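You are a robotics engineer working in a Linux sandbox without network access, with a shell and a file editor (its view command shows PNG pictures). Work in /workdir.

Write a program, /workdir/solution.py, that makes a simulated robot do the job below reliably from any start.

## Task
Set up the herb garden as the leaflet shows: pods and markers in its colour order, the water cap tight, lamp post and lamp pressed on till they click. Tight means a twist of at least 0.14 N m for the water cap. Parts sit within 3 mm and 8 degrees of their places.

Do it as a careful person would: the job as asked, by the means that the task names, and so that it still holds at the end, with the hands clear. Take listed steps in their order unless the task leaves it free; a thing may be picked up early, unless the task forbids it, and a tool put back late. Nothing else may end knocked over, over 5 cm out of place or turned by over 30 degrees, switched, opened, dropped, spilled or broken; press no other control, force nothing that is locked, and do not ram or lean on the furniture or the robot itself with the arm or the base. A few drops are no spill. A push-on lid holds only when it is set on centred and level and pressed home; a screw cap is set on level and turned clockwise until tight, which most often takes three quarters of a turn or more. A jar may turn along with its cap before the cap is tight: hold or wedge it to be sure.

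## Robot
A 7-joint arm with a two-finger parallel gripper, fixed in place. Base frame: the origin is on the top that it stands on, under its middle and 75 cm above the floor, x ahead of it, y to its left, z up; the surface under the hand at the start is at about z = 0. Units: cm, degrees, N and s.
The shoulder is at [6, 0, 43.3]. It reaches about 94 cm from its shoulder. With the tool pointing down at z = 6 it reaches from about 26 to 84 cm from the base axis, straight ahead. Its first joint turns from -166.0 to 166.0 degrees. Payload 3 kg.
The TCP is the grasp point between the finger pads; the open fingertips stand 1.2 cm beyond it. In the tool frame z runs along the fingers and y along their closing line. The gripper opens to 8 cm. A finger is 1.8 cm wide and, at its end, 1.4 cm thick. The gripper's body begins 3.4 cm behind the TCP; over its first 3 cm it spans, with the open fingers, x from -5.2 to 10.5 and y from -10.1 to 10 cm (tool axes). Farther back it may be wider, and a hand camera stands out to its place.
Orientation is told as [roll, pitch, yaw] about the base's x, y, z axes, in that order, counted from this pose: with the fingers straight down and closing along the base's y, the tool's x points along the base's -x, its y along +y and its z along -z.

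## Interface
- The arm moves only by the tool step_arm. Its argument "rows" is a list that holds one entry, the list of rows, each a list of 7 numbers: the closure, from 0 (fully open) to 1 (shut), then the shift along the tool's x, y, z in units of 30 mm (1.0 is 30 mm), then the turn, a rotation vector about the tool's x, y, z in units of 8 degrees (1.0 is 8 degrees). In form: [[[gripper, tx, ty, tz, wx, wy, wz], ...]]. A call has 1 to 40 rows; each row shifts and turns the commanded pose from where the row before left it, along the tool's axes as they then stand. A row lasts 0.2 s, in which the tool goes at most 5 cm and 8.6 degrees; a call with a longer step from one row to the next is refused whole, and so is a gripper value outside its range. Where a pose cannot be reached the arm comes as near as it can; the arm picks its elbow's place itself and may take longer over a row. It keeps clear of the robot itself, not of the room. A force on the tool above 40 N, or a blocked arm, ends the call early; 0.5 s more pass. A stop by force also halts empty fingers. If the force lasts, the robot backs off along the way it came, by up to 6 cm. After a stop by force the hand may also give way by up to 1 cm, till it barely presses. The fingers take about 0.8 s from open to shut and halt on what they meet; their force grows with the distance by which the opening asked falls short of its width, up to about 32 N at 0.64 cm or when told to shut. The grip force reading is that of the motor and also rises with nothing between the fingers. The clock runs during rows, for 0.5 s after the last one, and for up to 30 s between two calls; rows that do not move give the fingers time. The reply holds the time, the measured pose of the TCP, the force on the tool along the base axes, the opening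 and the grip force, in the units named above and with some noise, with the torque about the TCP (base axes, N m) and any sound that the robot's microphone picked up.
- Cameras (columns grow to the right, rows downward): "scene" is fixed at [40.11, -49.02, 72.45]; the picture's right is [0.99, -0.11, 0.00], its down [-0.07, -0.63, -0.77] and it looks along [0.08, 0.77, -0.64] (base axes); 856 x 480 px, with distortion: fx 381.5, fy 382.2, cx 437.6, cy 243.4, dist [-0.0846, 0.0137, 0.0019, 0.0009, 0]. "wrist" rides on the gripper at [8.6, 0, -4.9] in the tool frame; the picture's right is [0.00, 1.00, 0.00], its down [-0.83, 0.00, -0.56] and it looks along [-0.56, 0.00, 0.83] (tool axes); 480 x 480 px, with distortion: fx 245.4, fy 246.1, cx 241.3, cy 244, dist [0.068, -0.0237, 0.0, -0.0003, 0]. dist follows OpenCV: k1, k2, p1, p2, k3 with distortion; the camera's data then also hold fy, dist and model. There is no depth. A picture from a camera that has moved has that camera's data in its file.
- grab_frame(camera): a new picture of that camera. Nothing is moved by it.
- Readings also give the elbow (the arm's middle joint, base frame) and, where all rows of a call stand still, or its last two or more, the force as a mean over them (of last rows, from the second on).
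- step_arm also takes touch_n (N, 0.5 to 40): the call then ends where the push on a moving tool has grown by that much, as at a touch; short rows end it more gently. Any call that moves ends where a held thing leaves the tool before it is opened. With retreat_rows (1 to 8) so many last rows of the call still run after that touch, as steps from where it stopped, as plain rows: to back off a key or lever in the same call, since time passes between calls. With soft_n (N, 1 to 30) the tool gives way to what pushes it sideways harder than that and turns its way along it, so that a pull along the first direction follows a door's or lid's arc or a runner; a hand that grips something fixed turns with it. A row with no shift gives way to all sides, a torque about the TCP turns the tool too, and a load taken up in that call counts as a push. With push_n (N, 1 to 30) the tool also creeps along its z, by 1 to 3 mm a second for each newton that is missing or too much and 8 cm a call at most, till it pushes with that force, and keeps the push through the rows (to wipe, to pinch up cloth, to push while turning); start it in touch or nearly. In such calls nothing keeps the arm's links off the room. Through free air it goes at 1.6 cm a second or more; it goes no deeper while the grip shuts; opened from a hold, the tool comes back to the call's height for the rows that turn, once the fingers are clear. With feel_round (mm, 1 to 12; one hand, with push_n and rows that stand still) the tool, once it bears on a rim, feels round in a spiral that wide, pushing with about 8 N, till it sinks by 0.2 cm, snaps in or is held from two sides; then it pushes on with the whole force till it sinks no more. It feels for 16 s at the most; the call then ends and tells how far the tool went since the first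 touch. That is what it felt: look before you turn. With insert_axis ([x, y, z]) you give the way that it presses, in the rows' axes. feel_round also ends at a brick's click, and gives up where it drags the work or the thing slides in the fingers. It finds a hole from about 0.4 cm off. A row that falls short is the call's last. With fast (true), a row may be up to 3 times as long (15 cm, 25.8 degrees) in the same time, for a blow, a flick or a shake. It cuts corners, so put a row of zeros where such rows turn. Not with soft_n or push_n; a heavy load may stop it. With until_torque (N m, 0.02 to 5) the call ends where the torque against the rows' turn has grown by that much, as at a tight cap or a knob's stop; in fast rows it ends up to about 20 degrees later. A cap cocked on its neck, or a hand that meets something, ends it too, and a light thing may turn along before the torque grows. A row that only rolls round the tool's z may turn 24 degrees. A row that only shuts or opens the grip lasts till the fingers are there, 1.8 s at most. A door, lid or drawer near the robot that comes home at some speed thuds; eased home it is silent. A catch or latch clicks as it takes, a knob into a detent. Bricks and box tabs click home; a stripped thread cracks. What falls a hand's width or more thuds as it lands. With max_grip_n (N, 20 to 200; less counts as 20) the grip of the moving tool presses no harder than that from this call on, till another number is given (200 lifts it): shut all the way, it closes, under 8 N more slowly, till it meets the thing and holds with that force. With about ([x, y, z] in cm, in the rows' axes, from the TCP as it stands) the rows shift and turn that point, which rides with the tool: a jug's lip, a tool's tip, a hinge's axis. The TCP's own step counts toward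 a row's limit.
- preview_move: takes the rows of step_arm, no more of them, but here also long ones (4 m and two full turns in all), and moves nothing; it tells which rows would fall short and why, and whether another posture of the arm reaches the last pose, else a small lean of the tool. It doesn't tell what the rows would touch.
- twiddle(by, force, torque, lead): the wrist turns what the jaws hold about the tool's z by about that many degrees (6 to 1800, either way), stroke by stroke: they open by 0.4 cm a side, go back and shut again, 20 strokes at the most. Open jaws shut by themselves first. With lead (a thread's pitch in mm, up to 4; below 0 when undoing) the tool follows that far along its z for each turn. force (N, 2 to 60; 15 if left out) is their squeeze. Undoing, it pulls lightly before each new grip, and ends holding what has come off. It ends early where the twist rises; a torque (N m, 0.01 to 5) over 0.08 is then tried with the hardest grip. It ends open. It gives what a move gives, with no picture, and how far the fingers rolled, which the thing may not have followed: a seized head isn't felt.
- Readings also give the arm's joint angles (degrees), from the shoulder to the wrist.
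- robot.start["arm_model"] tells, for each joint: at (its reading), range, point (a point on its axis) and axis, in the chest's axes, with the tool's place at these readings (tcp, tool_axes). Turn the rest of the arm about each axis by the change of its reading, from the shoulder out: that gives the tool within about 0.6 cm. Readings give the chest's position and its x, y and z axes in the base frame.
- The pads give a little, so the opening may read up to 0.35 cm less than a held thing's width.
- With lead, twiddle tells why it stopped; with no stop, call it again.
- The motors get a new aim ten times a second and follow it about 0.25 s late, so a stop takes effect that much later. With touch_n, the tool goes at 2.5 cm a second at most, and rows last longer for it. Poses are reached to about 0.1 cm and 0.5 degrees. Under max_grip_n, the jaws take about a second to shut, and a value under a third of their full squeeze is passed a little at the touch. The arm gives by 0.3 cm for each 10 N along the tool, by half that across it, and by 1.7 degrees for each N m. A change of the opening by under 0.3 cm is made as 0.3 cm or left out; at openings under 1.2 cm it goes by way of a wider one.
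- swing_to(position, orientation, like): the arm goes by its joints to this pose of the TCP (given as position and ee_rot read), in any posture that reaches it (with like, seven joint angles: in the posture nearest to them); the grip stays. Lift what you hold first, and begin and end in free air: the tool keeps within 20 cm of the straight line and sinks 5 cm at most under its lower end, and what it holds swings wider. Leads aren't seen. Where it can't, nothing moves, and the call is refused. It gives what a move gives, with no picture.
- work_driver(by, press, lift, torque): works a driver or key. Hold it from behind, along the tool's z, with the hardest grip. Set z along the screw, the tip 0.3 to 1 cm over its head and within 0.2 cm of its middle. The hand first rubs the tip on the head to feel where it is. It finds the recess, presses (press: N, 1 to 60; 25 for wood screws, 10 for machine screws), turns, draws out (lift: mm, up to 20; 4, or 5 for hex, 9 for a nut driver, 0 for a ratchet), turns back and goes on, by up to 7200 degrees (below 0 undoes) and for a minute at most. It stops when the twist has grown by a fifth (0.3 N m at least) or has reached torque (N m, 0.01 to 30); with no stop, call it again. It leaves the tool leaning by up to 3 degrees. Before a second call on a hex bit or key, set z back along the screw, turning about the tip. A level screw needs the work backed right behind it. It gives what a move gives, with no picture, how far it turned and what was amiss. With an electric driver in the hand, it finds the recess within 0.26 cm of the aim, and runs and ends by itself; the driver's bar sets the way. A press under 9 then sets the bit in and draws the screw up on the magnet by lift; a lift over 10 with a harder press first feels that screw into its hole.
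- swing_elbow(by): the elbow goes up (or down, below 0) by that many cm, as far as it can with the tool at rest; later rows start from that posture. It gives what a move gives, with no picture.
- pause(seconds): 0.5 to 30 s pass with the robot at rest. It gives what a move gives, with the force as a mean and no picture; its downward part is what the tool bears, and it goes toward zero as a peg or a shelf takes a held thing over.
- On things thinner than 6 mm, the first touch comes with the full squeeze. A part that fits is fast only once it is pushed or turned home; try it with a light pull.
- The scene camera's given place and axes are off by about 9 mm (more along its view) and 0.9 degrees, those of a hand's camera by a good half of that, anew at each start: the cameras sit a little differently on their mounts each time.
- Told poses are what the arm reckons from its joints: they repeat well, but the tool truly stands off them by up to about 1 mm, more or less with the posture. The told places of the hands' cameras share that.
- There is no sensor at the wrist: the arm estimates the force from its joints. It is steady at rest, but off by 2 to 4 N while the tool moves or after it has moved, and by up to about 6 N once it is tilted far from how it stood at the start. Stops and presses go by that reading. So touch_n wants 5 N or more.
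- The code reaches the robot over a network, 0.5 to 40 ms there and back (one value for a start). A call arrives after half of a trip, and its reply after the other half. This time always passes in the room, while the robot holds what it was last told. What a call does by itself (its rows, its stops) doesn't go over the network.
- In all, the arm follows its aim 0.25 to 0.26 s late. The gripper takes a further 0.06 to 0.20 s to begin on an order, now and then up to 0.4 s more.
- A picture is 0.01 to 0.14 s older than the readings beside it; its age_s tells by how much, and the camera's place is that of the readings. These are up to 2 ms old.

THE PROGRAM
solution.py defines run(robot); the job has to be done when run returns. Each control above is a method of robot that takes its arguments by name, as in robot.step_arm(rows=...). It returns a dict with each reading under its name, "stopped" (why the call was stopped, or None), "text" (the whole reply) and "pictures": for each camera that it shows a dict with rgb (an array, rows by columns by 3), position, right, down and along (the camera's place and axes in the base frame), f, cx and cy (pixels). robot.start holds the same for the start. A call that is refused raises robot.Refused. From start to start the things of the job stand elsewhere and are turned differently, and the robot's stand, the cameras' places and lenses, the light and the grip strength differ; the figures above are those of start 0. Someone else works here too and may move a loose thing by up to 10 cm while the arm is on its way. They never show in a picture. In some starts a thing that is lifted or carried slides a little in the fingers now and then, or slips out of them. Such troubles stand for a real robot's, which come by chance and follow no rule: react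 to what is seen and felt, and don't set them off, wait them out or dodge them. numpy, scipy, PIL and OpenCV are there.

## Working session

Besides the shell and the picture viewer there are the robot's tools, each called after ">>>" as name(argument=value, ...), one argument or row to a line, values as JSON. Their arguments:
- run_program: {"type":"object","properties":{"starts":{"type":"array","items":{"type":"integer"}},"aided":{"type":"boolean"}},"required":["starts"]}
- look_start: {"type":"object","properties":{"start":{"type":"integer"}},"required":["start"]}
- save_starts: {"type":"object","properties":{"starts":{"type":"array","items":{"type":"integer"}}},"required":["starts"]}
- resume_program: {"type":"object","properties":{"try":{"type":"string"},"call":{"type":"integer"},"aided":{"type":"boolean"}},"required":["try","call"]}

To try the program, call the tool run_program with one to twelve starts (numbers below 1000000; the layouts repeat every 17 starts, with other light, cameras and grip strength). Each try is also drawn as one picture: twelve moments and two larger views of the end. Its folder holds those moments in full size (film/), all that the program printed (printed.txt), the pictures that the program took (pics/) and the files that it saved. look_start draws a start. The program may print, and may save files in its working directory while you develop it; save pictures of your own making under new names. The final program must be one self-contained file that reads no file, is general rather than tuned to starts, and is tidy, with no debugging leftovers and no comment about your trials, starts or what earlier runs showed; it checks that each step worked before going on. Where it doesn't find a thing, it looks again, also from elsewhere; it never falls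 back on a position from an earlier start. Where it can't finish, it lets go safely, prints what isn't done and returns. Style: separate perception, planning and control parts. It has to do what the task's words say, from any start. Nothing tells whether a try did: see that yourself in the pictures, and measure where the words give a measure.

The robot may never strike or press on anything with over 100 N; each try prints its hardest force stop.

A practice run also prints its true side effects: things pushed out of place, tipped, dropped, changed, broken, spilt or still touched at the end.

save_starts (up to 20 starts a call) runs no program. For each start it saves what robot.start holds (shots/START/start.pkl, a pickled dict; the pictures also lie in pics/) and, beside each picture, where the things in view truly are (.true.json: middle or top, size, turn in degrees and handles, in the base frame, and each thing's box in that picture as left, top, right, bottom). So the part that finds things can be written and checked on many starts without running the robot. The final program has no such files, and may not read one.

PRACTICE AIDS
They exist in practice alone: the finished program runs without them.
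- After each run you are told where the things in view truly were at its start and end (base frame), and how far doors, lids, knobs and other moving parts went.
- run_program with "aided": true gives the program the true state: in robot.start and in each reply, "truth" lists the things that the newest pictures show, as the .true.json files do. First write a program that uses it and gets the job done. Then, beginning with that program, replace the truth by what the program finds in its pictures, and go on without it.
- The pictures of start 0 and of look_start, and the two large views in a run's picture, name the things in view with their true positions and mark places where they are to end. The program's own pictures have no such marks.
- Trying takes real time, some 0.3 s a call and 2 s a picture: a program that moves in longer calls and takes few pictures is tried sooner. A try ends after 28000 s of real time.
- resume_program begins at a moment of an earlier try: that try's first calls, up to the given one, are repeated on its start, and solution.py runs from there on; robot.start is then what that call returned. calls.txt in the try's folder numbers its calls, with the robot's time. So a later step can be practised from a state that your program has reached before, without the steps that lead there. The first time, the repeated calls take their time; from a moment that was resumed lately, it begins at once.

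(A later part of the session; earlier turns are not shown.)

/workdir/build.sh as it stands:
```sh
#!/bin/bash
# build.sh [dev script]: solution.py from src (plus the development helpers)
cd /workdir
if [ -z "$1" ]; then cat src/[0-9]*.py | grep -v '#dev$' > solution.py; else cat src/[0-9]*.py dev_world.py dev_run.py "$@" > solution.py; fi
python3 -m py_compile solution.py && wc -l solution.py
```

```bash
cd /workdir && cat src/60_control*; cat dev_run.py
```

```text
# ======================================================================================
# Control
# ======================================================================================

CAP_TORQUE = 0.2            # N m; tight is 0.14


class Trouble(Exception):
    """A step did not go as planned."""


class NoWay(Trouble):
    """The arm does not get to a pose of the tool."""

    def __init__(self, pose):
        super().__init__(f'no way to {pose.p.round(1)}')
        self.pose = pose


class Slip(Trouble):
    """A part has left the fingers."""


def reading_pose(reply):
    return Pose(reply['position'], Rotation.from_euler('xyz', reply['ee_rot'], degrees=True).as_matrix() @ DOWN)


class Arm:
    """Moves the arm, and keeps track of the pose that it was last told (its aim)."""

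    def __init__(self, robot):
        self.robot = robot
        self.clicks = 0
        self.note(robot.start)
        self.aim = self.tool
        self.closure = 1 - self.gap / FULL_OPENING

    def note(self, reply):
        self.reply = reply
        self.tool = reading_pose(reply)
        self.q = np.array(reply['joint angles'], float)
        self.gap = float(reply['finger_gap'])
        self.force = np.array(reply['contact_force'], float)
        heard = ' '.join(line for line in reply['text'].splitlines() if line.startswith('heard'))
        self.clicks += 'snap' in heard or 'click' in heard
        tell_reply(self) #dev

    def rows_through(self, poses):
        rows = []
        for a, b in zip(poses, poses[1:]):
            step = a.inv() * b
            rows.append([float(v) for v in (np.clip(self.closure, 0, 1), *(step.p / 3), *(turn_of(step.R) / 8))])
        return rows

    def still(self, count):
        return self.rows_through([self.aim] * (count + 1))

    def run(self, rows, **options):
        self.note(self.robot.step_arm(rows=[rows], **options))

    def follow(self, poses, **options):
        """Goes through the poses, one a row. False if it was stopped or fell short."""
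        poses = [self.aim] + list(poses)
        for k in range(0, len(poses) - 1, 40):
            stretch = poses[k:k + 41]
            self.run(self.rows_through(stretch), **options)
            shift, angle = self.tool.gap_to(stretch[-1])
            if self.reply['stopped'] or shift > 0.6 or angle > 2.5:
                self.aim = self.tool
                return False
            self.aim = stretch[-1]
        return True

    def glide(self, way, step=1.2, **options):
        return self.follow(along([self.aim] + list(way), step, min(5.0, 8 * step))[1:], **options)

    def can_glide(self, way):
        rows = self.rows_through(along([self.aim] + list(way), 2.0, 7.0))
        return 'every row is in reach' in self.robot.preview_move(rows=[rows[:40]])['text']

    def settle(self, target, point=(0, 0, 0), tolerance=0.04):
        """Trims the aim till the point (tool frame) stands where it would with the tool at the target."""
        for _ in range(4):
            error = target(point) - self.tool(point)
            if np.linalg.norm(error[:2]) < tolerance and abs(error[2]) < 2 * tolerance:
                break
            self.follow([self.aim.moved(0.7 * error)] * 2)

    def rest(self):
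        """Takes over the pose in which a call that moves by itself has left the tool."""
        self.aim = self.tool

    def swing(self, q):
        target = tool_at(q)
        angles = Rotation.from_matrix(target.R @ DOWN).as_euler('xyz', degrees=True)
        self.note(self.robot.swing_to(position=target.p.tolist(), orientation=angles.tolist(), like=q.tolist()))
        shift, angle = self.tool.gap_to(target)
        arrived = not self.reply['stopped'] and shift < 0.6 and angle < 2.5
        self.aim = target if arrived else self.tool
        return arrived

    def trace(self, q):
        """Takes the tool along the way of a swing by rows; the arm then picks its posture itself."""
        travel = abs(q - self.q) @ [1.0, 1.0, 1.0, 1.0, 0.5, 0.5, 0.5]
        way = [tool_at(s) for s in np.linspace(self.q, q, int(travel / 6) + 2)[1:]]
        return self.can_glide(way) and self.glide(way, 2.5)

    def open_to(self, opening):
        self.closure = 1 - opening / FULL_OPENING
        if abs(self.gap - opening) > 0.1:
            self.run(self.still(2))

    def shut(self):
        self.closure = 1.0
        self.run(self.still(3))


@dataclass
class Hold:
    """A part in the fingers."""
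    part: Part
    pose: Pose                  # of the part, in the tool's frame
    grasp: Grasp
    gap: float


class Pilot:
    """Takes the hand through the room and does the single motions of the job."""

    def __init__(self, arm, scene):
        self.arm, self.scene = arm, scene
        self.hold = None
        self.way_out = []       # back to free air, while the hand is down among the things

    def held_part(self):
        return replace(self.hold.part, pose=self.arm.tool * self.hold.pose, depth=0.0)

    def check_hold(self):
        if self.hold and self.arm.gap < min(0.5 * self.hold.gap, 0.35):
            part, self.hold = self.hold.part, None
            raise Slip(f'the {part} slipped out of the fingers')

    def swing(self, router, q):
        try:
            return self.arm.swing(q)
        except self.arm.robot.Refused:
            print('      refused', self.arm.q, q) #dev
            router.refused.append(q)
            return self.arm.trace(q)

    def travel(self, goals):
        """Swings the arm to one of the postures, which are all of one pose of the tool."""
        arm, target = self.arm, tool_at(goals[0])
        load = self.hold and Cloud(self.hold.pose(self.hold.part.kind.cloud.points.reshape(-1, 3)))
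        router = Router(self.scene.obstacles(), round(arm.gap, 1), load)
        for _ in range(6):
            if router.room(arm.q[None])[0] < 0.4:
                arm.glide([arm.aim.moved(3 * Z)], 0.6, touch_n=8)
            for q in router.route(arm.q, goals) or []:
                arrived = self.swing(router, q)
                self.check_hold()
                if not arrived or abs(arm.q - q).max() > 20:
                    break
            else:
                if arm.tool.gap_to(target)[0] > 0.6:
                    break
            shift, angle = arm.tool.gap_to(target)
            if shift < 0.6 and angle < 2.5:
                return
        raise NoWay(target)

    def approach(self, access, opening=None):
        """Goes to the start of an access, and makes sure that the arm can follow it from there."""
        if opening is not None:
            self.arm.open_to(min(opening, self.arm.gap))
        try:
            self.travel(access.postures)
        except NoWay:
            raise NoWay(access.way[-1]) from None
        if not self.arm.can_glide(access.way[1:]):
            raise NoWay(access.way[-1])
        if opening is not None:
            self.arm.open_to(opening)

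    def creep(self, target, step, touch=7):
        """Moves to a pose unless it touches something first."""
        arrived = self.arm.glide([target], step, touch_n=touch)
        self.check_hold()
        return arrived

    def descend(self, way, point=(0, 0, 0)):
        """From free air to the pose just clear of the part."""
        self.way_out = [way[0]]
        if not self.creep(way[1], 0.6, 8):
            raise Trouble('the hand met something on its way down')
        self.way_out = [way[1], way[0]]
        self.arm.settle(way[1], point)

    def withdraw(self):
        way, self.way_out = self.way_out, []
        for pose, step in zip(way, (0.3, 0.9)):
            if pose is way[-1] or pose.p[2] > self.arm.aim.p[2]:
                self.arm.glide([pose], step)
                self.check_hold()

    def reach(self, tool):
        """The last bit of the way, straight down."""
        self.arm.settle(tool.moved((self.way_out[0].p - tool.p)[2] * Z))
        if not self.creep(self.arm.aim.moved((tool.p - self.arm.tool.p)[2] * Z), 0.2, 6):
            raise Trouble('the fingers met something on their way down')

    def grip(self, part, grasp):
        """Shuts the fingers on a part; they centre it between them."""
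        self.arm.shut()
        if abs(self.arm.gap - grasp.width + 0.1) > 0.4:
            gap = self.arm.gap
            self.arm.open_to(grasp.opening)
            raise Trouble(f'the fingers closed to {gap:.1f} cm on the {part}')
        pose = self.arm.tool.inv() * part.pose
        pose.p[1] = grasp.pose.inv().p[1]
        self.hold = Hold(part, pose, replace(grasp, pose=pose.inv()), self.arm.gap)

    def height_over(self, goal):
        return self.held_part().pose.p[2] - goal.p[2]

    def lower(self, goal, lead):
        """Lowers the held part till it bears, slowly where it enters and where it ends. Returns how high it stayed."""
        heights = [self.height_over(goal)]
        while heights[-1] > -0.7:
            h = heights[-1]
            heights.append(h - (0.3 if h > lead + 0.9 else 0.25 if 0.6 < h < lead - 1.5 else 0.12))
        self.arm.follow([self.arm.aim.moved((h - heights[0]) * Z) for h in heights[1:]], touch_n=6)
        self.check_hold()
        return self.height_over(goal)

    def feel_in(self, goal, width):
        """Feels round for the opening that the held part goes into. Returns how high it stayed."""
        self.arm.run(self.arm.still(3), push_n=8, feel_round=width, insert_axis=(self.arm.aim.R.T @ -Z).tolist())
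        self.arm.rest()
        self.check_hold()
        return self.height_over(goal)

    def let_go(self):
        """Opens the fingers; returns the part where it then is."""
        part, opening = self.held_part(), self.hold.grasp.opening
        self.hold = None
        self.arm.open_to(opening)
        if self.way_out:
            self.way_out[0] = self.arm.aim.moved(max((self.way_out[0].p - self.arm.aim.p)[2], 2.0) * Z)
        return part

    def press(self, depth):
        """Presses down with the fingertips, harder and harder, till it clicks."""
        arm, clicks, unloaded = self.arm, self.arm.clicks, self.arm.force[2]
        if self.creep(arm.aim.moved(-(depth + 0.8) * Z), 0.12, 5):
            raise Trouble('there was nothing to press on')
        start = arm.tool.p[2]
        for _ in range(40):
            if arm.clicks > clicks or arm.force[2] - unloaded > 33 or arm.reply['stopped'] and arm.force[2] > 20:
                break
            if start - arm.tool.p[2] > 2.5:
                raise Trouble('the part gave way under the fingers')
            rows = arm.rows_through([arm.aim, arm.aim.moved(-0.12 * Z)])
            arm.aim = arm.aim.moved(-0.12 * Z)
            arm.run(rows)
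        return arm.clicks > clicks

    def screw(self):
        """Turns the cap between the fingers till it is tight. Returns how far it was turned, or 0 if it stayed loose."""
        turned = 0.0
        for _ in range(4):
            self.arm.note(self.arm.robot.twiddle(by=540, force=25, torque=CAP_TORQUE, lead=3))
            self.arm.rest()
            self.arm.closure = 1 - self.arm.gap / FULL_OPENING
            turned += abs(float(self.arm.reply.get('fingers rolled', 0)))
            if self.arm.reply['stopped']:
                return turned if 'torque asked' in self.arm.reply['stopped'] else 0.0
        return 0.0
import pickle,time
np.set_printoptions(suppress=True,linewidth=200,precision=2)
import builtins,signal,os,re,sys,traceback
LIMIT=3300
def _late(*a): builtins.print('WATCHDOG',flush=True); os._exit(3)
signal.signal(signal.SIGALRM,_late); signal.alarm(LIMIT)
_T0=time.time(); _NOW=[0,0,0]
def print(*x):
    s=re.sub(r'(\d\.\d\d)\d+',r'\1',' '.join(map(str,x)).replace('np.float64','').replace('np.float32',''))
    open('out.txt','a').write(s+'\n')
    if not s.startswith(' '): builtins.print(s)
KEYS=('time_s','position','ee_rot','contact_force','moment','finger_gap','gripper_force','joint angles','elbow','chest position','chest axes','mean force')
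def tell_reply(a):
    r=a.reply; _NOW[0]=r['time_s']; _NOW[2]+=1
    x=[l.replace("the force on the tool changed by as much as was asked; the commanded pose now lies on the row's line, as far along as the tool got",'TOUCH').replace('; the commanded pose is now the measured one','') for l in r['text'].split('\n') if l.split(':')[0] not in KEYS and not l.startswith('joints allow')]
    if x and r is not a.robot.start: print('        %.1f'%r['time_s'],a.tool.p,'F',r['contact_force'],'gap',r['finger_gap'],x)
def log_picture(lo,pic):
    a=lo.arm; h=lo.pilot.hold; tag=sys._getframe(2).f_code.co_name
    if tag=='look_from': tag=sys._getframe(3).f_code.co_name
    P=lambda t:(t.p,t.R)
    e=dict(tag=tag,t=_NOW[0],tool=P(a.tool),gap=a.gap,q=a.q,pic=dict(pic,rgb=cv2.imencode('.png',pic['rgb'])[1]),mount=P(lo.eye.mount),balance=lo.eye.balance,
           trough=lo.scene.trough and P(lo.scene.trough),parts=[(p.kind.name,p.colour,p.depth,p.pose.p,p.pose.R) for p in lo.scene.parts],holders=[(s.pose.p,s.pose.R,s.half) for s in lo.scene.holders],
           held=h and (h.part.kind.name,h.part.colour,h.pose.p,h.pose.R))
    pickle.dump(e,open('log.pk','ab')); print('        pic',_NOW[1],tag,'%.1f'%_NOW[0]); _NOW[1]+=1
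def tell_access(g,a): print('     access',describe(a.way[-1]),'leg',(a.way[0].p-a.way[1].p).round(1),a.postures[posture_cost(a.postures).argmin()].round())
def tell_move(g,m):
    print('  == %.0f s (real %.0f)'%(_NOW[0],time.time()-_T0),m.part,m.part.middle,'seat' if m.seat else 'station','score %.1f width %.2f'%(m.transfer.score,m.transfer.grasp.width))
    tell_access(g,m.transfer.pick); tell_access(g,m.transfer.place)
_run=run
def run(robot):
    try: _run(robot)
    except Exception: print(traceback.format_exc())
    print('end %.0f s, real %.0f s'%(_NOW[0],time.time()-_T0))
```

```bash
cd /workdir && cat src/70_job*
```

```text
# ======================================================================================
# The job
# ======================================================================================

# Poses of the tool (place, yaw, pitch) to look for the trough from; and, counted from it, to look at all things from.
FIRST_LOOKS = [((38, 15, 30), 0, 30), ((38, -8, 30), 0, 30), ((38, 38, 30), 0, 30), ((46, 15, 36), 0, 20), ((34, 15, 36), 60, 25)]
SURVEY = [((2, 2, 18), -60, 25), ((4, -13, 13), 0, 15), ((-4, -34, 17), 0, 30), ((8, -34, 17), 15, 30), ((2, -20, 17), 60, 30),
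          ((0, 2, 24), 30, 10), ((-10, 15, 17), 90, 15), ((-10, 22, 17), 30, 30), ((-10, 29, 17), 0, 30), ((-4, 36, 17), -15, 30)]
GONE = 0.25         # a part in plain view that matches worse than this is not where it was
MOST_TURNS, MOST_TROUBLES = 150, 30


class Lookout:
    """Takes the hand's camera to where it is needed, and keeps the scene true to what it shows."""

    def __init__(self, pilot):
        self.pilot, self.arm, self.scene = pilot, pilot.arm, pilot.scene
        self.eye = Eye()
        self.doubts = []        # places where the scene may be wrong
        self.rounds = 0

    def look(self):
        picture = self.arm.robot.grab_frame(camera='wrist')['pictures']['wrist']
        log_picture(self, picture) #dev
        return View(self.eye, picture, self.arm.tool, self.arm.gap)

    def look_from(self, poses):
        """A view from the first of the poses that the arm gets to, in a list; empty if there is none."""
        obstacles = self.scene.obstacles()
        for goals in itertools.islice(filter(len, (free_postures(obstacles, pose) for pose in poses)), 2):
            try:
                self.pilot.travel(goals)
            except NoWay:
                continue
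            self.arm.open_to(FULL_OPENING)
            return [self.look()]
        return []

    def look_round(self, place, height, count=3):
        views = []
        for poses in viewpoints(place, height):
            views += self.look_from(poses) if len(views) < count else []
        return views

    def tour(self):
        """Views of the whole work space; each tour takes them from somewhat other places."""
        aside = 4 * (self.rounds > 0) * about(2, 140 * self.rounds) @ X
        self.rounds += 1
        return [view for p, yaw, pitch in SURVEY
                for view in self.look_from(tool_pose(self.scene.trough.p + p + aside + rise * Z, yaw, pitch) for rise in (0, 6, 12))]

    def survey(self):
        """Finds the trough, learns how the camera sits, reads the leaflet and finds the parts."""
        scene, views = self.scene, []
        for p, yaw, pitch in FIRST_LOOKS:
            views = self.look_from([tool_pose(p, yaw, pitch)])
            scene.trough = views and find_trough(views[0])
            if scene.trough:
                break
        else:
            raise Trouble('the trough was not found')
        scene.unseen = 19.0
        views += self.tour()
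        scene.trough = fit_trough(views, scene.trough, Obstacles([]), (1.2, 0.8, 0.5, 0.3, 0.2, 0.1, 0.1), True)
        print('   trough', scene.trough.p, turn_of(scene.trough.R), 'mount', self.eye.mount.p, turn_of(self.eye.mount.R), match_of(TROUGH_LOOKS, scene.trough, views, Obstacles([]))) #dev
        if match_of(TROUGH_LOOKS, scene.trough, views, Obstacles([])).share < 0.6:
            raise Trouble('the views of the trough do not agree')
        self.eye.balance = balance_of(views, scene.trough)
        order = next(filter(None, (read_leaflet(view, scene.trough) for view in self.leaflet_views(views))), None)
        if not order:
            raise Trouble('the leaflet could not be read')
        scene.steps = steps_of(scene.trough, order)
        for view in views:
            view.tints.clear()
        self.take_stock(views, AREA)
        if scene.missing():
            scene.unseen = 19.0
            self.take_stock(views + self.tour(), AREA)

    def leaflet_views(self, views):
        yield from views
        for y, x in itertools.product((-13, 0, 13), (5, 0)):
            yield from self.look_from([tool_pose(self.scene.trough((x, y, 14)), 0, 15)])

    def take_stock(self, views, area):
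        """Drops the parts that are not where they were, and looks for all that are missing."""
        scene = self.scene
        scene.unseen = 0.0
        for part in list(scene.parts):
            if self.is_gone(part, views):
                scene.remove(part)
        search = scene.missing() and Search(views, area)
        for kind, colour, count in scene.missing():
            count -= sum(self.claim(seat, views) for seat in scene.seats if (seat.kind, seat.colour) == (kind, colour) and not seat.part)
            for part in search.find(kind, colour, count, scene) if count > 0 else []:
                scene.add(part)
                print('      found', part, part.middle, 'axis', part.pose.R[:, 2], 'yaw %.0f' % turn_of(part.pose.R)[2], part.depth, part.sure) #dev
        print('   missing', [(k.name, c, n) for k, c, n in scene.missing()]) #dev

    def claim(self, seat, views):
        """Whether the views show a part in the seat; it is then taken into the scene."""
        if not seat.tried:
            return False
        part, match = fit_part(seat.filled(), views, self.scene.obstacles(), FINE, (0.2, 0.2, 0.3, 0, 0, 0))
        print('      claim', part, part.pose.p - seat.pose.p, match) #dev
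        if match.share > 0.45 and np.linalg.norm(part.pose.p - seat.pose.p) < 0.5:
            seat.part = seat.filled()
            self.scene.parts.append(seat.part)
        return seat.part is not None

    def is_gone(self, part, views):
        _, match = fit_part(part, views, self.scene.obstacles(part), FINE[1:])
        if match.visible > 2 * PLAIN and match.share < 0.4: print('      weak', part, part.middle, match) #dev
        return match.visible > 2 * PLAIN and match.share < GONE and not match.views

    def lose(self, part, why):
        self.scene.remove(part)
        self.doubts.append(part.middle)
        raise Trouble(f'the {part} {why}')

    def study(self, place):
        """Looks closely at a place from several sides and puts the scene right there."""
        views = self.look_round(place, 21)
        for part in self.scene.loose():
            if not part.sure and np.linalg.norm(part.middle - place) < 7:
                self.scene.remove(part)
        known = list(self.scene.parts)
        self.take_stock(views, np.clip(place[:2, None] + [-20, 20], AREA[:, :1], AREA[:, 1:]))
        for part in self.scene.parts:
            part.sure |= part not in known and np.linalg.norm(part.middle - place) < 7

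    def check_round(self, part, view):
        """Makes sure that the loose things round a part are still where they were."""
        for other in self.scene.loose():
            if other is not part and np.linalg.norm(other.middle - part.middle) < 20 and self.is_gone(other, [view]):
                self.lose(other, 'is no longer where it was')

    def locate(self, part, views):
        """Updates the pose of a part from close views, of which the last is new. Returns the change."""
        things = self.scene.obstacles(part)
        fitted, match = refit(part, views, things)
        latest = match_of(part.looks, fitted.pose, views[-1:], things, floor_of(part))
        print('      locate', part, fitted.middle - part.middle, turn_of(fitted.pose.R @ part.pose.R.T), '%.2f %.0f / %.2f %.0f' % (match.share, match.visible, latest.share, latest.visible)) #dev
        if latest.visible > PLAIN and latest.share < GONE:
            self.lose(part, 'is no longer where it was')
        if match.visible < PLAIN or match.share < 0.45:
            return Pose()
        change, (shift, angle) = fitted.pose * part.pose.inv(), part.pose.gap_to(fitted.pose)
        part.pose = fitted.pose
        if shift > 0.7 or angle > 8:
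            raise Trouble(f'the {part} stands otherwise than thought')
        return change

    def check_held(self):
        """Whether the held part has slid in the fingers; if so the hold is put right."""
        hold = self.pilot.hold
        slid = fit_held(self.pilot.held_part(), self.look(), self.scene.obstacles())
        if slid:
            hold.pose = self.arm.tool.inv() * slid.pose
            hold.grasp = replace(hold.grasp, pose=hold.pose.inv())
        return bool(slid)

    def check_seated(self, seat):
        """Makes sure that a part that has been let go is in its seat."""
        part, match = fit_part(seat.part, [self.look()], self.scene.obstacles(seat.part), FINE, (0.3, 0.3, 0.1, 0, 0, 0))
        print('      seated', part, part.pose.p - seat.pose.p, '%.2f %.0f' % (match.share, match.visible)) #dev
        if match.visible > PLAIN and match.share < GONE:
            self.lose(seat.part, 'is not seen in its place')

    def measure_post(self, post):
        """The pose of the mounted post, with its lean."""
        views = self.look_round(post.pose(15 * Z), 15, 2)
        fitted, match = fit_part(post, views, self.scene.obstacles(post), FINE, (0.1, 0.1, 0.05, 0.7, 0.7, 1.5), Pose(post.pose(post.depth * Z)))
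        print('      post top', fitted.pose(16.8 * Z), 'was', post.pose(16.8 * Z), turn_of(fitted.pose.R), match) #dev
        return fitted.pose if match.share > 0.45 else post.pose

    def inspect(self):
        """Whether all parts are seen in their seats."""
        views = [view for y in (-11, 9) for view in self.look_round(self.scene.trough((-2, y, 3)), 24, 1)]
        for seat in self.scene.seats:
            print('      inspect', seat.part, (lambda f: (f[0].pose.p - seat.pose.p, '%.2f %.0f' % (f[1].share, f[1].visible)))(fit_part(seat.part, views, self.scene.obstacles(seat.part), FINE, (0.3, 0.3, 0.3, 0, 0, 0)))) #dev
            if self.is_gone(seat.part, views):
                self.lose(seat.part, 'is not seen in its place')
        return True


class Gardener:
    """Does the leaflet's steps in their order, and gets over what goes wrong on the way."""

    def __init__(self, robot):
        self.arm, self.scene = Arm(robot), Scene()
        self.pilot = Pilot(self.arm, self.scene)
        self.lookout = Lookout(self.pilot)
        self.banned = []        # poses of the tool that did not work
        self.finished = False

    def work(self):
        troubles = 0
        for _ in range(MOST_TURNS):
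            try:
                self.advance()
            except (Trouble, self.arm.robot.Refused) as trouble:
                print(f'{self.arm.reply["time_s"]:.0f} s: {trouble}')
                troubles += 1
                if isinstance(trouble, NoWay):
                    self.banned.append(trouble.pose)
                if isinstance(trouble, Slip):
                    self.lookout.doubts.append(np.r_[self.arm.tool.p[:2], 4.0])
            if self.finished or troubles > MOST_TROUBLES:
                break

    def advance(self):
        """Does the next thing that is due."""
        scene = self.scene
        step = next((step for step in scene.steps if not all(seat.part and seat.fast for seat in step)), [])
        seats = [seat for seat in step if not seat.part]
        wanted = [part for part in scene.loose() if any((s.kind, s.colour) == (part.kind, part.colour) for s in seats)]
        unsure = [part for part in wanted if not part.sure]
        if self.pilot.way_out:
            self.pilot.withdraw()
        elif self.pilot.hold:
            self.put_down()
        elif not scene.steps:
            self.lookout.survey()
        elif self.lookout.doubts:
            self.lookout.study(self.lookout.doubts.pop())
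        elif not step:
            self.finished = self.lookout.inspect()
        elif not seats:
            self.fasten(step[0])
        elif len(wanted) < len(seats):
            self.lookout.take_stock(self.lookout.tour(), AREA)
            if any(kind is seats[0].kind for kind, _, _ in scene.missing()):
                raise Trouble(f'a {seats[0].kind.name} is not to be seen')
        elif unsure and len(unsure) == len(wanted) or any(not part.upright and part.middle[2] > 6 for part in unsure):
            self.lookout.study(unsure[0].middle)
        else:
            move = plan_move(scene, seats, self.banned)
            if not move:
                for part in wanted:
                    part.sure = False
                raise Trouble(f'no way was found to take a {seats[0].kind.name}')
            tell_move(self, move) #dev
            if not move.part.sure:
                return self.lookout.study(move.part.middle)
            self.take(move.part, move.transfer)
            self.bring(move)

    def reach_for(self, part, access, opening):
        """Brings the open fingers down to a part, looking at it on the way."""
        pilot, lookout = self.pilot, self.lookout
        part.pose = access.goal
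        pilot.approach(access, opening)
        views = [lookout.look()]
        change = lookout.locate(part, views)
        lookout.check_round(part, views[0])
        way = [access.way[0]] + [change * pose for pose in access.way[1:]]
        try:
            pilot.descend(way)
            change = lookout.locate(part, views + [lookout.look()])
            pilot.reach(change * way[2])
        except Trouble:
            self.banned.append(way[2])
            raise

    def take(self, part, transfer):
        self.reach_for(part, transfer.pick, transfer.grasp.opening)
        try:
            self.pilot.grip(part, transfer.grasp)
        except Trouble as trouble:
            self.lookout.lose(part, f'was missed: {trouble}')
        self.scene.remove(part)
        self.pilot.withdraw()

    def access_to(self, goals, lead):
        hold = self.pilot.hold
        return plan_access(self.scene.obstacles(), hold.part.kind, hold.grasp, goals, lead, self.banned, family_of(self.arm.q))

    def carry_over(self, access):
        """Carries the held part to just above its goal. False if it has slid so far that the way has to be planned anew."""
        pilot = self.pilot
        pilot.approach(access)
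        self.lookout.check_held()
        change = access.goal * pilot.hold.pose.inv() * access.way[2].inv()
        if np.linalg.norm(turn_of(change.R)) > 3:
            return False
        pilot.descend([access.way[0]] + [change * pose for pose in access.way[1:]], pilot.hold.pose.p)
        return True

    def insert(self, goal, lead):
        """Lowers the held part into its place; False if it stays on top."""
        pilot = self.pilot
        height = pilot.lower(goal, lead)
        print('      lowered %.2f of %.2f' % (height, lead)) #dev
        if lead and height > 0.3:
            height = pilot.feel_in(goal, 5)
            print('      felt %.2f' % height, 'off', pilot.held_part().pose.p - goal.p) #dev
        return not lead or height < max(0.35, (0.2 if pilot.hold.part.kind is DOME else 0.45) * lead)

    def bring(self, move):
        """Takes the held part to its goal and lets it go there."""
        pilot, access, clicks = self.pilot, move.transfer.place, self.arm.clicks
        for _ in range(4):
            try:
                if access and self.carry_over(access):
                    if move.seat:
                        move.seat.tried = True
                    if self.insert(access.goal, move.lead):
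                        break
                    self.banned.append(access.way[2])
                    pilot.withdraw()
            except NoWay as trouble:
                self.banned.append(trouble.pose)
            access = self.access_to(move.goals, move.lead)
        else:
            raise Trouble(f'the {move.part} did not go in')
        part = self.leave(access.goal, move.lead)
        if move.seat:
            move.seat.part = part
            move.seat.fast |= part.kind is not CAP and self.arm.clicks > clicks
        pilot.withdraw()
        if move.seat:
            self.lookout.check_seated(move.seat)

    def leave(self, goal, lead):
        """Lets the held part go, and takes it into the scene."""
        part = self.pilot.let_go()
        part = replace(part, pose=goal, depth=lead, parkings=part.parkings + 1, sure=bool(lead) or part.upright and part.kind is not DOME)
        self.scene.parts.append(part)
        return part

    def put_down(self):
        """Sets the held part down on a free spot or at a station."""
        part = self.pilot.held_part()
        for lying in (not part.upright, part.upright):
            goals, lead = stations(self.scene, part, lying)
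            access = goals and self.access_to(goals, lead)
            if access and self.carry_over(access):
                self.insert(access.goal, lead)
                self.leave(access.goal, lead).sure = bool(lead)
                return
        raise Trouble(f'there is no place to put the {part} down')

    def fasten(self, seat):
        """Screws the cap tight, or presses the post or the lamp on till it clicks."""
        part, kind = seat.part, seat.kind
        if kind is CAP:
            grasp = Grasp(Pose((kind.height + 0.15) * Z, DOWN), 3.6, 5.0)
            goals = [part.pose]
        else:
            grasp = Grasp(Pose((kind.height + TIP) * Z, DOWN), 0.0, 0.0)
            goals = [part.pose * Pose(R=about(2, yaw)) for yaw in (0, 90, 180, 270)]
        access = plan_access(self.scene.obstacles(part), kind, grasp, goals, 0.0, self.banned)
        if not access:
            raise Trouble(f'no way was found to the top of the {part}')
        tell_access(self, access) #dev
        if kind is CAP:
            self.reach_for(part, access, grasp.opening)
            turned = self.pilot.screw()
            print('      turned', turned) #dev
            seat.fast = turned > 0
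            self.arm.open_to(grasp.opening + 0.5)
        else:
            self.pilot.approach(access, grasp.opening)
            self.pilot.descend(access.way)
            seat.fast = self.pilot.press(2.0)
        self.pilot.withdraw()
        if not seat.fast:
            raise Trouble(f'the {part} is not fast yet')
        self.lookout.check_seated(seat)
        if kind is POST:
            part.pose = self.lookout.measure_post(part)
            self.scene.steps[-1][0].pose = part.pose * LAMP_ON_POST

    def finish(self):
        """Lets go of what is still held, takes the hand clear and tells what is not done."""
        for _ in range(4):
            try:
                if self.pilot.way_out:
                    self.pilot.withdraw()
                elif self.pilot.hold:
                    self.put_down()
            except (Trouble, self.arm.robot.Refused) as trouble:
                print(trouble)
        undone = [seat for seat in self.scene.seats if not (seat.part and seat.fast)]
        if self.finished:
            print('The herb garden is set up.')
        elif not self.scene.steps:
            print('Not done: nothing has been set up.')
        else:
            print('Not done:', ', '.join(str(seat.filled()) for seat in undone) or 'the last check')


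def run(robot):
    gardener = Gardener(robot)
    gardener.work()
    gardener.finish()
```

```bash
cd /workdir && grep -rh "rolled" runs/*/printed.txt | head -5; grep -rh "rolled" runs/*/out.txt 2>/dev/null | head -5; ls runs | tail -5; cat dev_world.py | head -60
```

```text
 131.4 twiddle p=[34.07  0.88 11.35] yaw 39 pitch -0 roll -0 err [0. 0. 0.] F [0.7, -0.3, 0.1] M [0.04, 0.01, 0.15] gap 5.37 0.0 ['mean force: [0.54, -0.13, -0.43]', 'fingers rolled: 540.0', 'strokes: 4']
 161.1 twiddle p=[33.85  0.85 11.12] yaw -78 pitch 0 roll 0 err [0. 0. 0.] F [0.2, -0.5, 1.1] M [0.17, 0.1, 0.15] gap 5.37 0.1 ['mean force: [0.15, -0.49, 1.02]', 'fingers rolled: 344.0', 'strokes: 4', 'stopped: the twist at the wrist rose to the torque asked for']
021_start24
021_start3
021_start33
021_start4
021_start9
def known_scene(things,dy=0):
    """Development only: the scene from known places."""
    sc=Scene(Pose((36.2,15.7+dy,8.8)),unseen=0)
    for i,c in enumerate(('yellow','green','purple','red')): sc.parts.append(Part(MARKER,Pose((18,-10.8+5*i+dy,1.4)),c,1.5))
    sc.parts+=[Part(GAUGE,Pose((22.5,-17.8+dy,1.2)),depth=2.4),Part(CAP,Pose((17.5,11.2+dy,1.2))),Part(POST,Pose((17.5,19.7+dy,1.2)),depth=2.4),Part(LAMP,Pose((24.5,8.7+dy,1.2)))]
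    sc.holders=[p.holder() for p in sc.parts if p.depth]
    for k,x,y,z in things: sc.parts.append(Part(k,Pose((x,y,z))))
    return sc
START2=[(POT,13.9,36,1.2),(POT,31,41,1.2),(POT,26.2,49.6,1.2),(POT,41.1,47.1,1.2),(POD,22.4,42.9,1.2),(POD,21.7,26.7,1.2),(POD,13.7,46,1.2),(POD,23.9,34.9,1.2),
 (DOME,28,-11.1,1.2),(DOME,28.6,-18.4,1.2),(DOME,39.5,-9.6,1.2),(DOME,46.9,-18.1,1.2)]
def describe(t):
    R=t.R; z=R[:,2]; y=R[:,1]
    yaw=np.degrees(np.arctan2(-y[0],y[1])); L=about(2,-yaw)@R
    return 'p=%s yaw %.0f pitch %.0f roll %.0f'%(t.p.round(2),yaw,np.degrees(np.arctan2(-L[0,2],-L[2,2])),np.degrees(np.arcsin(y[2])))
def rooms(sc,part,t,opening):
    O=sc.obstacles(part); a=stacked([t])
    return 'hand %.2f tips %.2f body %.2f'%(O.clearance(HAND,*a,3)[0],O.clearance(fingers(opening),*a,3)[0],body_room(*a)[0])
def tell(sc,part,T):
    if T is None: print(part,'NO PLAN'); return
    print(part,'score %.2f merit %.2f width %.2f'%(T.score,T.grasp.merit,T.grasp.width))
    for n,a in(('pick',T.pick),('place',T.place)):
        q=a.postures[posture_cost(a.postures).argmin()]
        print('   ',n,describe(a.way[-1]),rooms(sc,part,a.way[-1],T.grasp.opening),'leg',(a.way[0].p-a.way[1].p).round(1),len(a.postures),q.round())
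def TP(p,yaw,pitch,roll=0): return Pose(p,about(2,yaw)@about(0,roll)@about(1,pitch)@DOWN)
DEBUG=False
```

```bash
cd /workdir && cat ex/none.py; echo "signal.alarm(480)" > ex/short.py && ./build.sh ex/short.py
```

```text
2312 solution.py
```

>>> run_program(
  starts=[1],
)

```text
start 1: the program did not end by itself; ended at 270 s after 142 calls; force stops 0; side effects: none; picture: runs/022_start1/film.png
truly, at the start (base frame, cm): net pot middle [29.5, 42.5, 4.1], turned 151.0 degrees; seed pod middle [11.2, 45.9, 3.4], turned 143.0 degrees; pod dome middle [31.0, -9.6, 3.4], turned -90.0 degrees; herb marker middle [18.0, -5.8, 3.4], turned -90.0 degrees; net pot middle [14.0, 36.9, 4.1], turned -12.0 degrees; seed pod middle [22.8, 35.4, 4.6], turned -156.0 degrees; pod dome middle [29.3, -17.3, 3.4], turned 35.0 degrees; herb marker middle [18.0, 4.2, 3.4], turned -90.0 degrees; net pot middle [41.3, 49.2, 4.1], turned -94.0 degrees; seed pod middle [8.2, 29.7, 3.4], turned -51.0 degrees; pod dome middle [38.9, -14.6, 3.4], turned 138.0 degrees; net pot middle [18.4, 45.2, 4.1], turned 90.0 degrees; seed pod middle [26.6, 27.7, 4.6], turned 169.0 degrees; pod dome middle [46.5, -16.5, 3.4], turned -10.0 degrees; herb marker middle [18.0, -0.8, 3.4], turned -90.0 degrees; float gauge middle [22.5, -17.8, 6.2], turned -90.0 degrees
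truly, at the end (base frame, cm): net pot middle [36.1, 23.2, 7.3], turned 132.0 degrees; seed pod middle [36.1, 30.4, 8.2], turned 117.0 degrees; pod dome middle [31.0, -9.6, 3.4], turned -90.0 degrees; herb marker middle [18.0, -5.8, 3.4], turned -90.0 degrees; seed pod middle [22.8, 35.4, 4.6], turned -156.0 degrees; pod dome middle [29.3, -17.3, 3.4], turned 35.0 degrees; herb marker middle [18.0, 4.2, 3.4], turned -90.0 degrees; net pot middle [36.1, 30.4, 7.3], turned -105.0 degrees; seed pod middle [8.2, 29.7, 3.4], turned -51.0 degrees; pod dome middle [38.9, -14.6, 3.4], turned 138.0 degrees; net pot middle [36.0, 8.8, 7.3], turned 60.0 degrees; seed pod middle [26.6, 27.7, 4.6], turned 169.0 degrees; pod dome middle [46.5, -16.5, 3.4], turned -10.0 degrees; herb marker middle [18.0, -0.8, 3.4], turned -90.0 degrees; water cap middle [17.5, 11.2, 2.2], turned -90.0 degrees; lamp post middle [17.5, 19.7, 9.6], turned -90.0 degrees
WATCHDOG
```

```bash
cd /workdir && cat runs/022_start1/out.txt
```

```text
        pic 0 survey 1.5
        pic 1 tour 4.0
        pic 2 tour 5.8
        pic 3 tour 7.4
        pic 4 tour 8.7
        pic 5 tour 10.2
        pic 6 tour 11.9
        pic 7 tour 13.4
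        pic 8 tour 15.0
        pic 9 tour 16.2
        pic 10 tour 17.4
   trough [36.13 15.55  8.8 ] [0.   0.   0.04] mount [-0.75 -0.16  0.01] [-0.44  0.25  0.19] Match(share=(0.98), visible=(1153.0), views=11)
      found water cap [17.47 11.13  2.1 ] axis [0. 0. 1.] yaw 0 0.0 True
      found float gauge [ 22.45 -17.84   6.2 ] axis [0. 0. 1.] yaw 0 2.4 True
      found green pod [11.07 45.9   3.4 ] axis [0. 0. 1.] yaw 0 0.0 True
      found red pod [22.71 35.35  4.6 ] axis [0. 0. 1.] yaw 0 0.0 True
      found yellow pod [ 8.11 29.64  3.4 ] axis [0. 0. 1.] yaw 0 0.0 True
      found purple pod [26.5  27.63  4.6 ] axis [0. 0. 1.] yaw 0 0.0 True
      found green marker [17.99 -5.86  3.4 ] axis [0. 0. 1.] yaw 1 1.5 True
      found red marker [17.99  4.12  3.4 ] axis [0. 0. 1.] yaw 0 1.5 True
      found yellow marker [ 17.96 -10.86   3.4 ] axis [0. 0. 1.] yaw 0 1.5 True
      found purple marker [17.98 -0.88  3.4 ] axis [0. 0. 1.] yaw -0 1.5 True
      found lamp [24.48  8.68  2.55] axis [0. 0. 1.] yaw 0 0.0 True
      found dome [ 38.81 -14.59   3.4 ] axis [0. 0. 1.] yaw 0 0.0 True
      found dome [ 46.37 -16.52   3.4 ] axis [0. 0. 1.] yaw 0 0.0 True
      found dome [30.97 -9.58  3.4 ] axis [0. 0. 1.] yaw 0 0.0 True
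      found dome [ 29.27 -17.31   3.4 ] axis [0. 0. 1.] yaw 0 0.0 True
      found lamp post [17.44 19.64  9.6 ] axis [0. 0. 1.] yaw 179 2.4 True
      found net pot [41.21 49.14  4.1 ] axis [0. 0. 1.] yaw 0 0.0 True
      found net pot [29.43 42.43  4.1 ] axis [0. 0. 1.] yaw 0 0.0 True
      found net pot [18.33 45.14  4.1 ] axis [0. 0. 1.] yaw 0 0.0 True
      found net pot [13.95 36.83  4.1 ] axis [0. 0. 1.] yaw 0 0.0 True
   missing []
      option net pot seat 1 -0.6
  == 17 s (real 60) net pot [41.21 49.14  4.1 ] seat score -0.6 width 5.20
     access p=[41.21 49.14  7.4 ] yaw 50 pitch -0 roll 0 leg [0.  0.  5.6] [ 78.  38. -24. 113.  26.  34. -13.]
     access p=[35.92 30.35 10.6 ] yaw 40 pitch -0 roll 0 leg [0.  0.  2.6] [ 93.  16. -42. 150.  30.  21. -16.]
        pic 11 reach_for 48.6
      locate net pot [-0.01  0.01  0.  ] [0. 0. 0.] 0.92 52 / 0.92 52
        pic 12 reach_for 51.5
      locate net pot [-0.01 -0.02  0.  ] [0. 0. 0.] 0.90 128 / 0.86 76
        pic 13 check_held 61.1
         held: staying 0.79 slid 0.78 foot [-0.06 -0.11  0.05] turn [0.23 1.38 0.  ]
        74.2 [35.96 30.44 10.66] F [0.7, 0.7, -0.9] gap 5.07 ['stopped in row 36: TOUCH']
      lowered 0.00 of 4.40
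        pic 14 check_seated 80.4
      seated net pot [-0.01  0.05  0.02] 0.93 39
      option net pot seat 1 -0.7
  == 80 s (real 143) net pot [29.43 42.43  4.1 ] seat score -0.7 width 5.20
     access p=[29.43 42.43  7.4 ] yaw 60 pitch -0 roll 0 leg [0.  0.  5.6] [111.  33. -44. 135.  50.  29. -34.]
     access p=[35.93 23.15 10.6 ] yaw 40 pitch -0 roll 0 leg [0.  0.  2.6] [-13.   9.  45. 159. -23.  16.  14.]
        pic 15 reach_for 86.2
      locate net pot [-0.01 -0.01  0.  ] [0. 0. 0.] 0.92 52 / 0.92 52
        pic 16 reach_for 93.4
      locate net pot [ 0.   -0.01  0.  ] [0. 0. 0.] 0.91 128 / 0.87 76
        pic 17 check_held 108.1
         held: staying 0.60 slid 0.63 foot [-0.08 -0.09  0.06] turn [ 0.09  1.56 -0.01]
        118.0 [35.95 23.15 10.57] F [0.9, 0.5, 1.9] gap 5.11 ['stopped in row 34: TOUCH']
      lowered 0.00 of 4.40
        pic 18 check_seated 124.1
      seated net pot [ 0.05 -0.01  0.02] 0.93 39
      option net pot seat 1 -1.1
  == 124 s (real 216) net pot [13.95 36.83  4.1 ] seat score -1.1 width 5.20
     access p=[13.95 36.83  7.4 ] yaw 80 pitch -0 roll 0 leg [0.  0.  5.6] [132.  20. -43. 155.  52.  17. -40.]
     access p=[35.93 15.95 10.6 ] yaw 50 pitch -0 roll 0 leg [0.  0.  2.6] [-75.  68.  82. 159. -89.  66.  32.]
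        pic 19 reach_for 132.6
      locate net pot [-0.05 -0.04  0.  ] [0. 0. 0.] 0.66 54 / 0.66 54
        pic 20 reach_for 139.2
      locate net pot [0.01 0.01 0.  ] [0. 0. 0.] 0.61 132 / 0.56 79
        pic 21 check_held 153.9
         held: staying 0.56 slid 0.59 foot [-0.07 -0.16  0.1 ] turn [ 0.31  1.49 -0.01]
        166.4 [35.96 16.01 10.59] F [-0.6, -1.0, 1.1] gap 5.11 ['stopped in row 33: TOUCH']
      lowered 0.00 of 4.40
        pic 22 check_seated 172.7
      seated net pot [-0.    0.03  0.03] 0.93 39
      option net pot seat 1 -1.4
  == 173 s (real 287) net pot [18.33 45.14  4.1 ] seat score -1.4 width 5.20
     access p=[18.47 45.52  7.4 ] yaw 70 pitch -10 roll 0 leg [0.  0.  5.6] [  64.   35.   17.  115.  152.  -24. -148.]
     access p=[36.24  9.01 10.6 ] yaw 40 pitch -10 roll 0 leg [0.  0.  2.6] [ -24.   15.   47.  149.  145.  -14. -166.]
        pic 23 reach_for 181.5
      locate net pot [-0.02 -0.04  0.  ] [0. 0. 0.] 0.91 57 / 0.91 57
        pic 24 reach_for 184.4
      locate net pot [-0.    0.01  0.  ] [0. 0. 0.] 0.89 136 / 0.85 79
        pic 25 check_held 197.3
         held: staying 0.73 slid 0.73 foot [-0.04 -0.1   0.04] turn [ 0.21  0.81 -0.1 ]
        206.9 [36.27  9.11 10.68] F [0.0, -0.2, 0.6] gap 5.03 ['stopped in row 33: TOUCH']
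      lowered 0.00 of 4.40
        pic 26 check_seated 213.3
      seated net pot [0.01 0.03 0.03] 0.93 42
      option green pod seat 1 -0.6
  == 213 s (real 354) green pod [11.07 45.9   3.4 ] seat score -0.6 width 3.30
     access p=[11.07 45.9   7.2 ] yaw 80 pitch -0 roll 0 leg [0.  0.  5.6] [ 31.  31.  45. 139. -53.  27.  41.]
     access p=[35.92 30.35 12.  ] yaw 50 pitch -0 roll 0 leg [0. 0. 2.] [ 93.  11. -44. 151.  20.  23. -19.]
        pic 27 reach_for 226.4
      locate green pod [0.03 0.03 0.  ] [0. 0. 0.] 0.92 49 / 0.92 49
        pic 28 reach_for 229.2
      locate green pod [-0.01 -0.    0.  ] [0. 0. 0.] 0.95 120 / 0.94 71
        pic 29 check_held 238.8
         held: staying 0.64 slid 0.76 foot [-0.01 -0.06 -0.02] turn [ 0.21  2.15 -0.01]
        248.5 [35.92 30.34 15.96] F [0.6, -0.4, -0.4] gap 3.11 ['stopped in row 20: TOUCH']
      lowered 4.00 of 5.40
        268.5 [36.1  30.4  11.94] F [-3.0, -0.9, 7.6] gap 3.11 ['the tool went since the first touch: [0.22, 0.02, -0.01]']
      felt -0.02 off [ 0.15  0.08 -0.02]
```

```bash
cd /workdir && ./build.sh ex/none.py
```

```text
2311 solution.py
```

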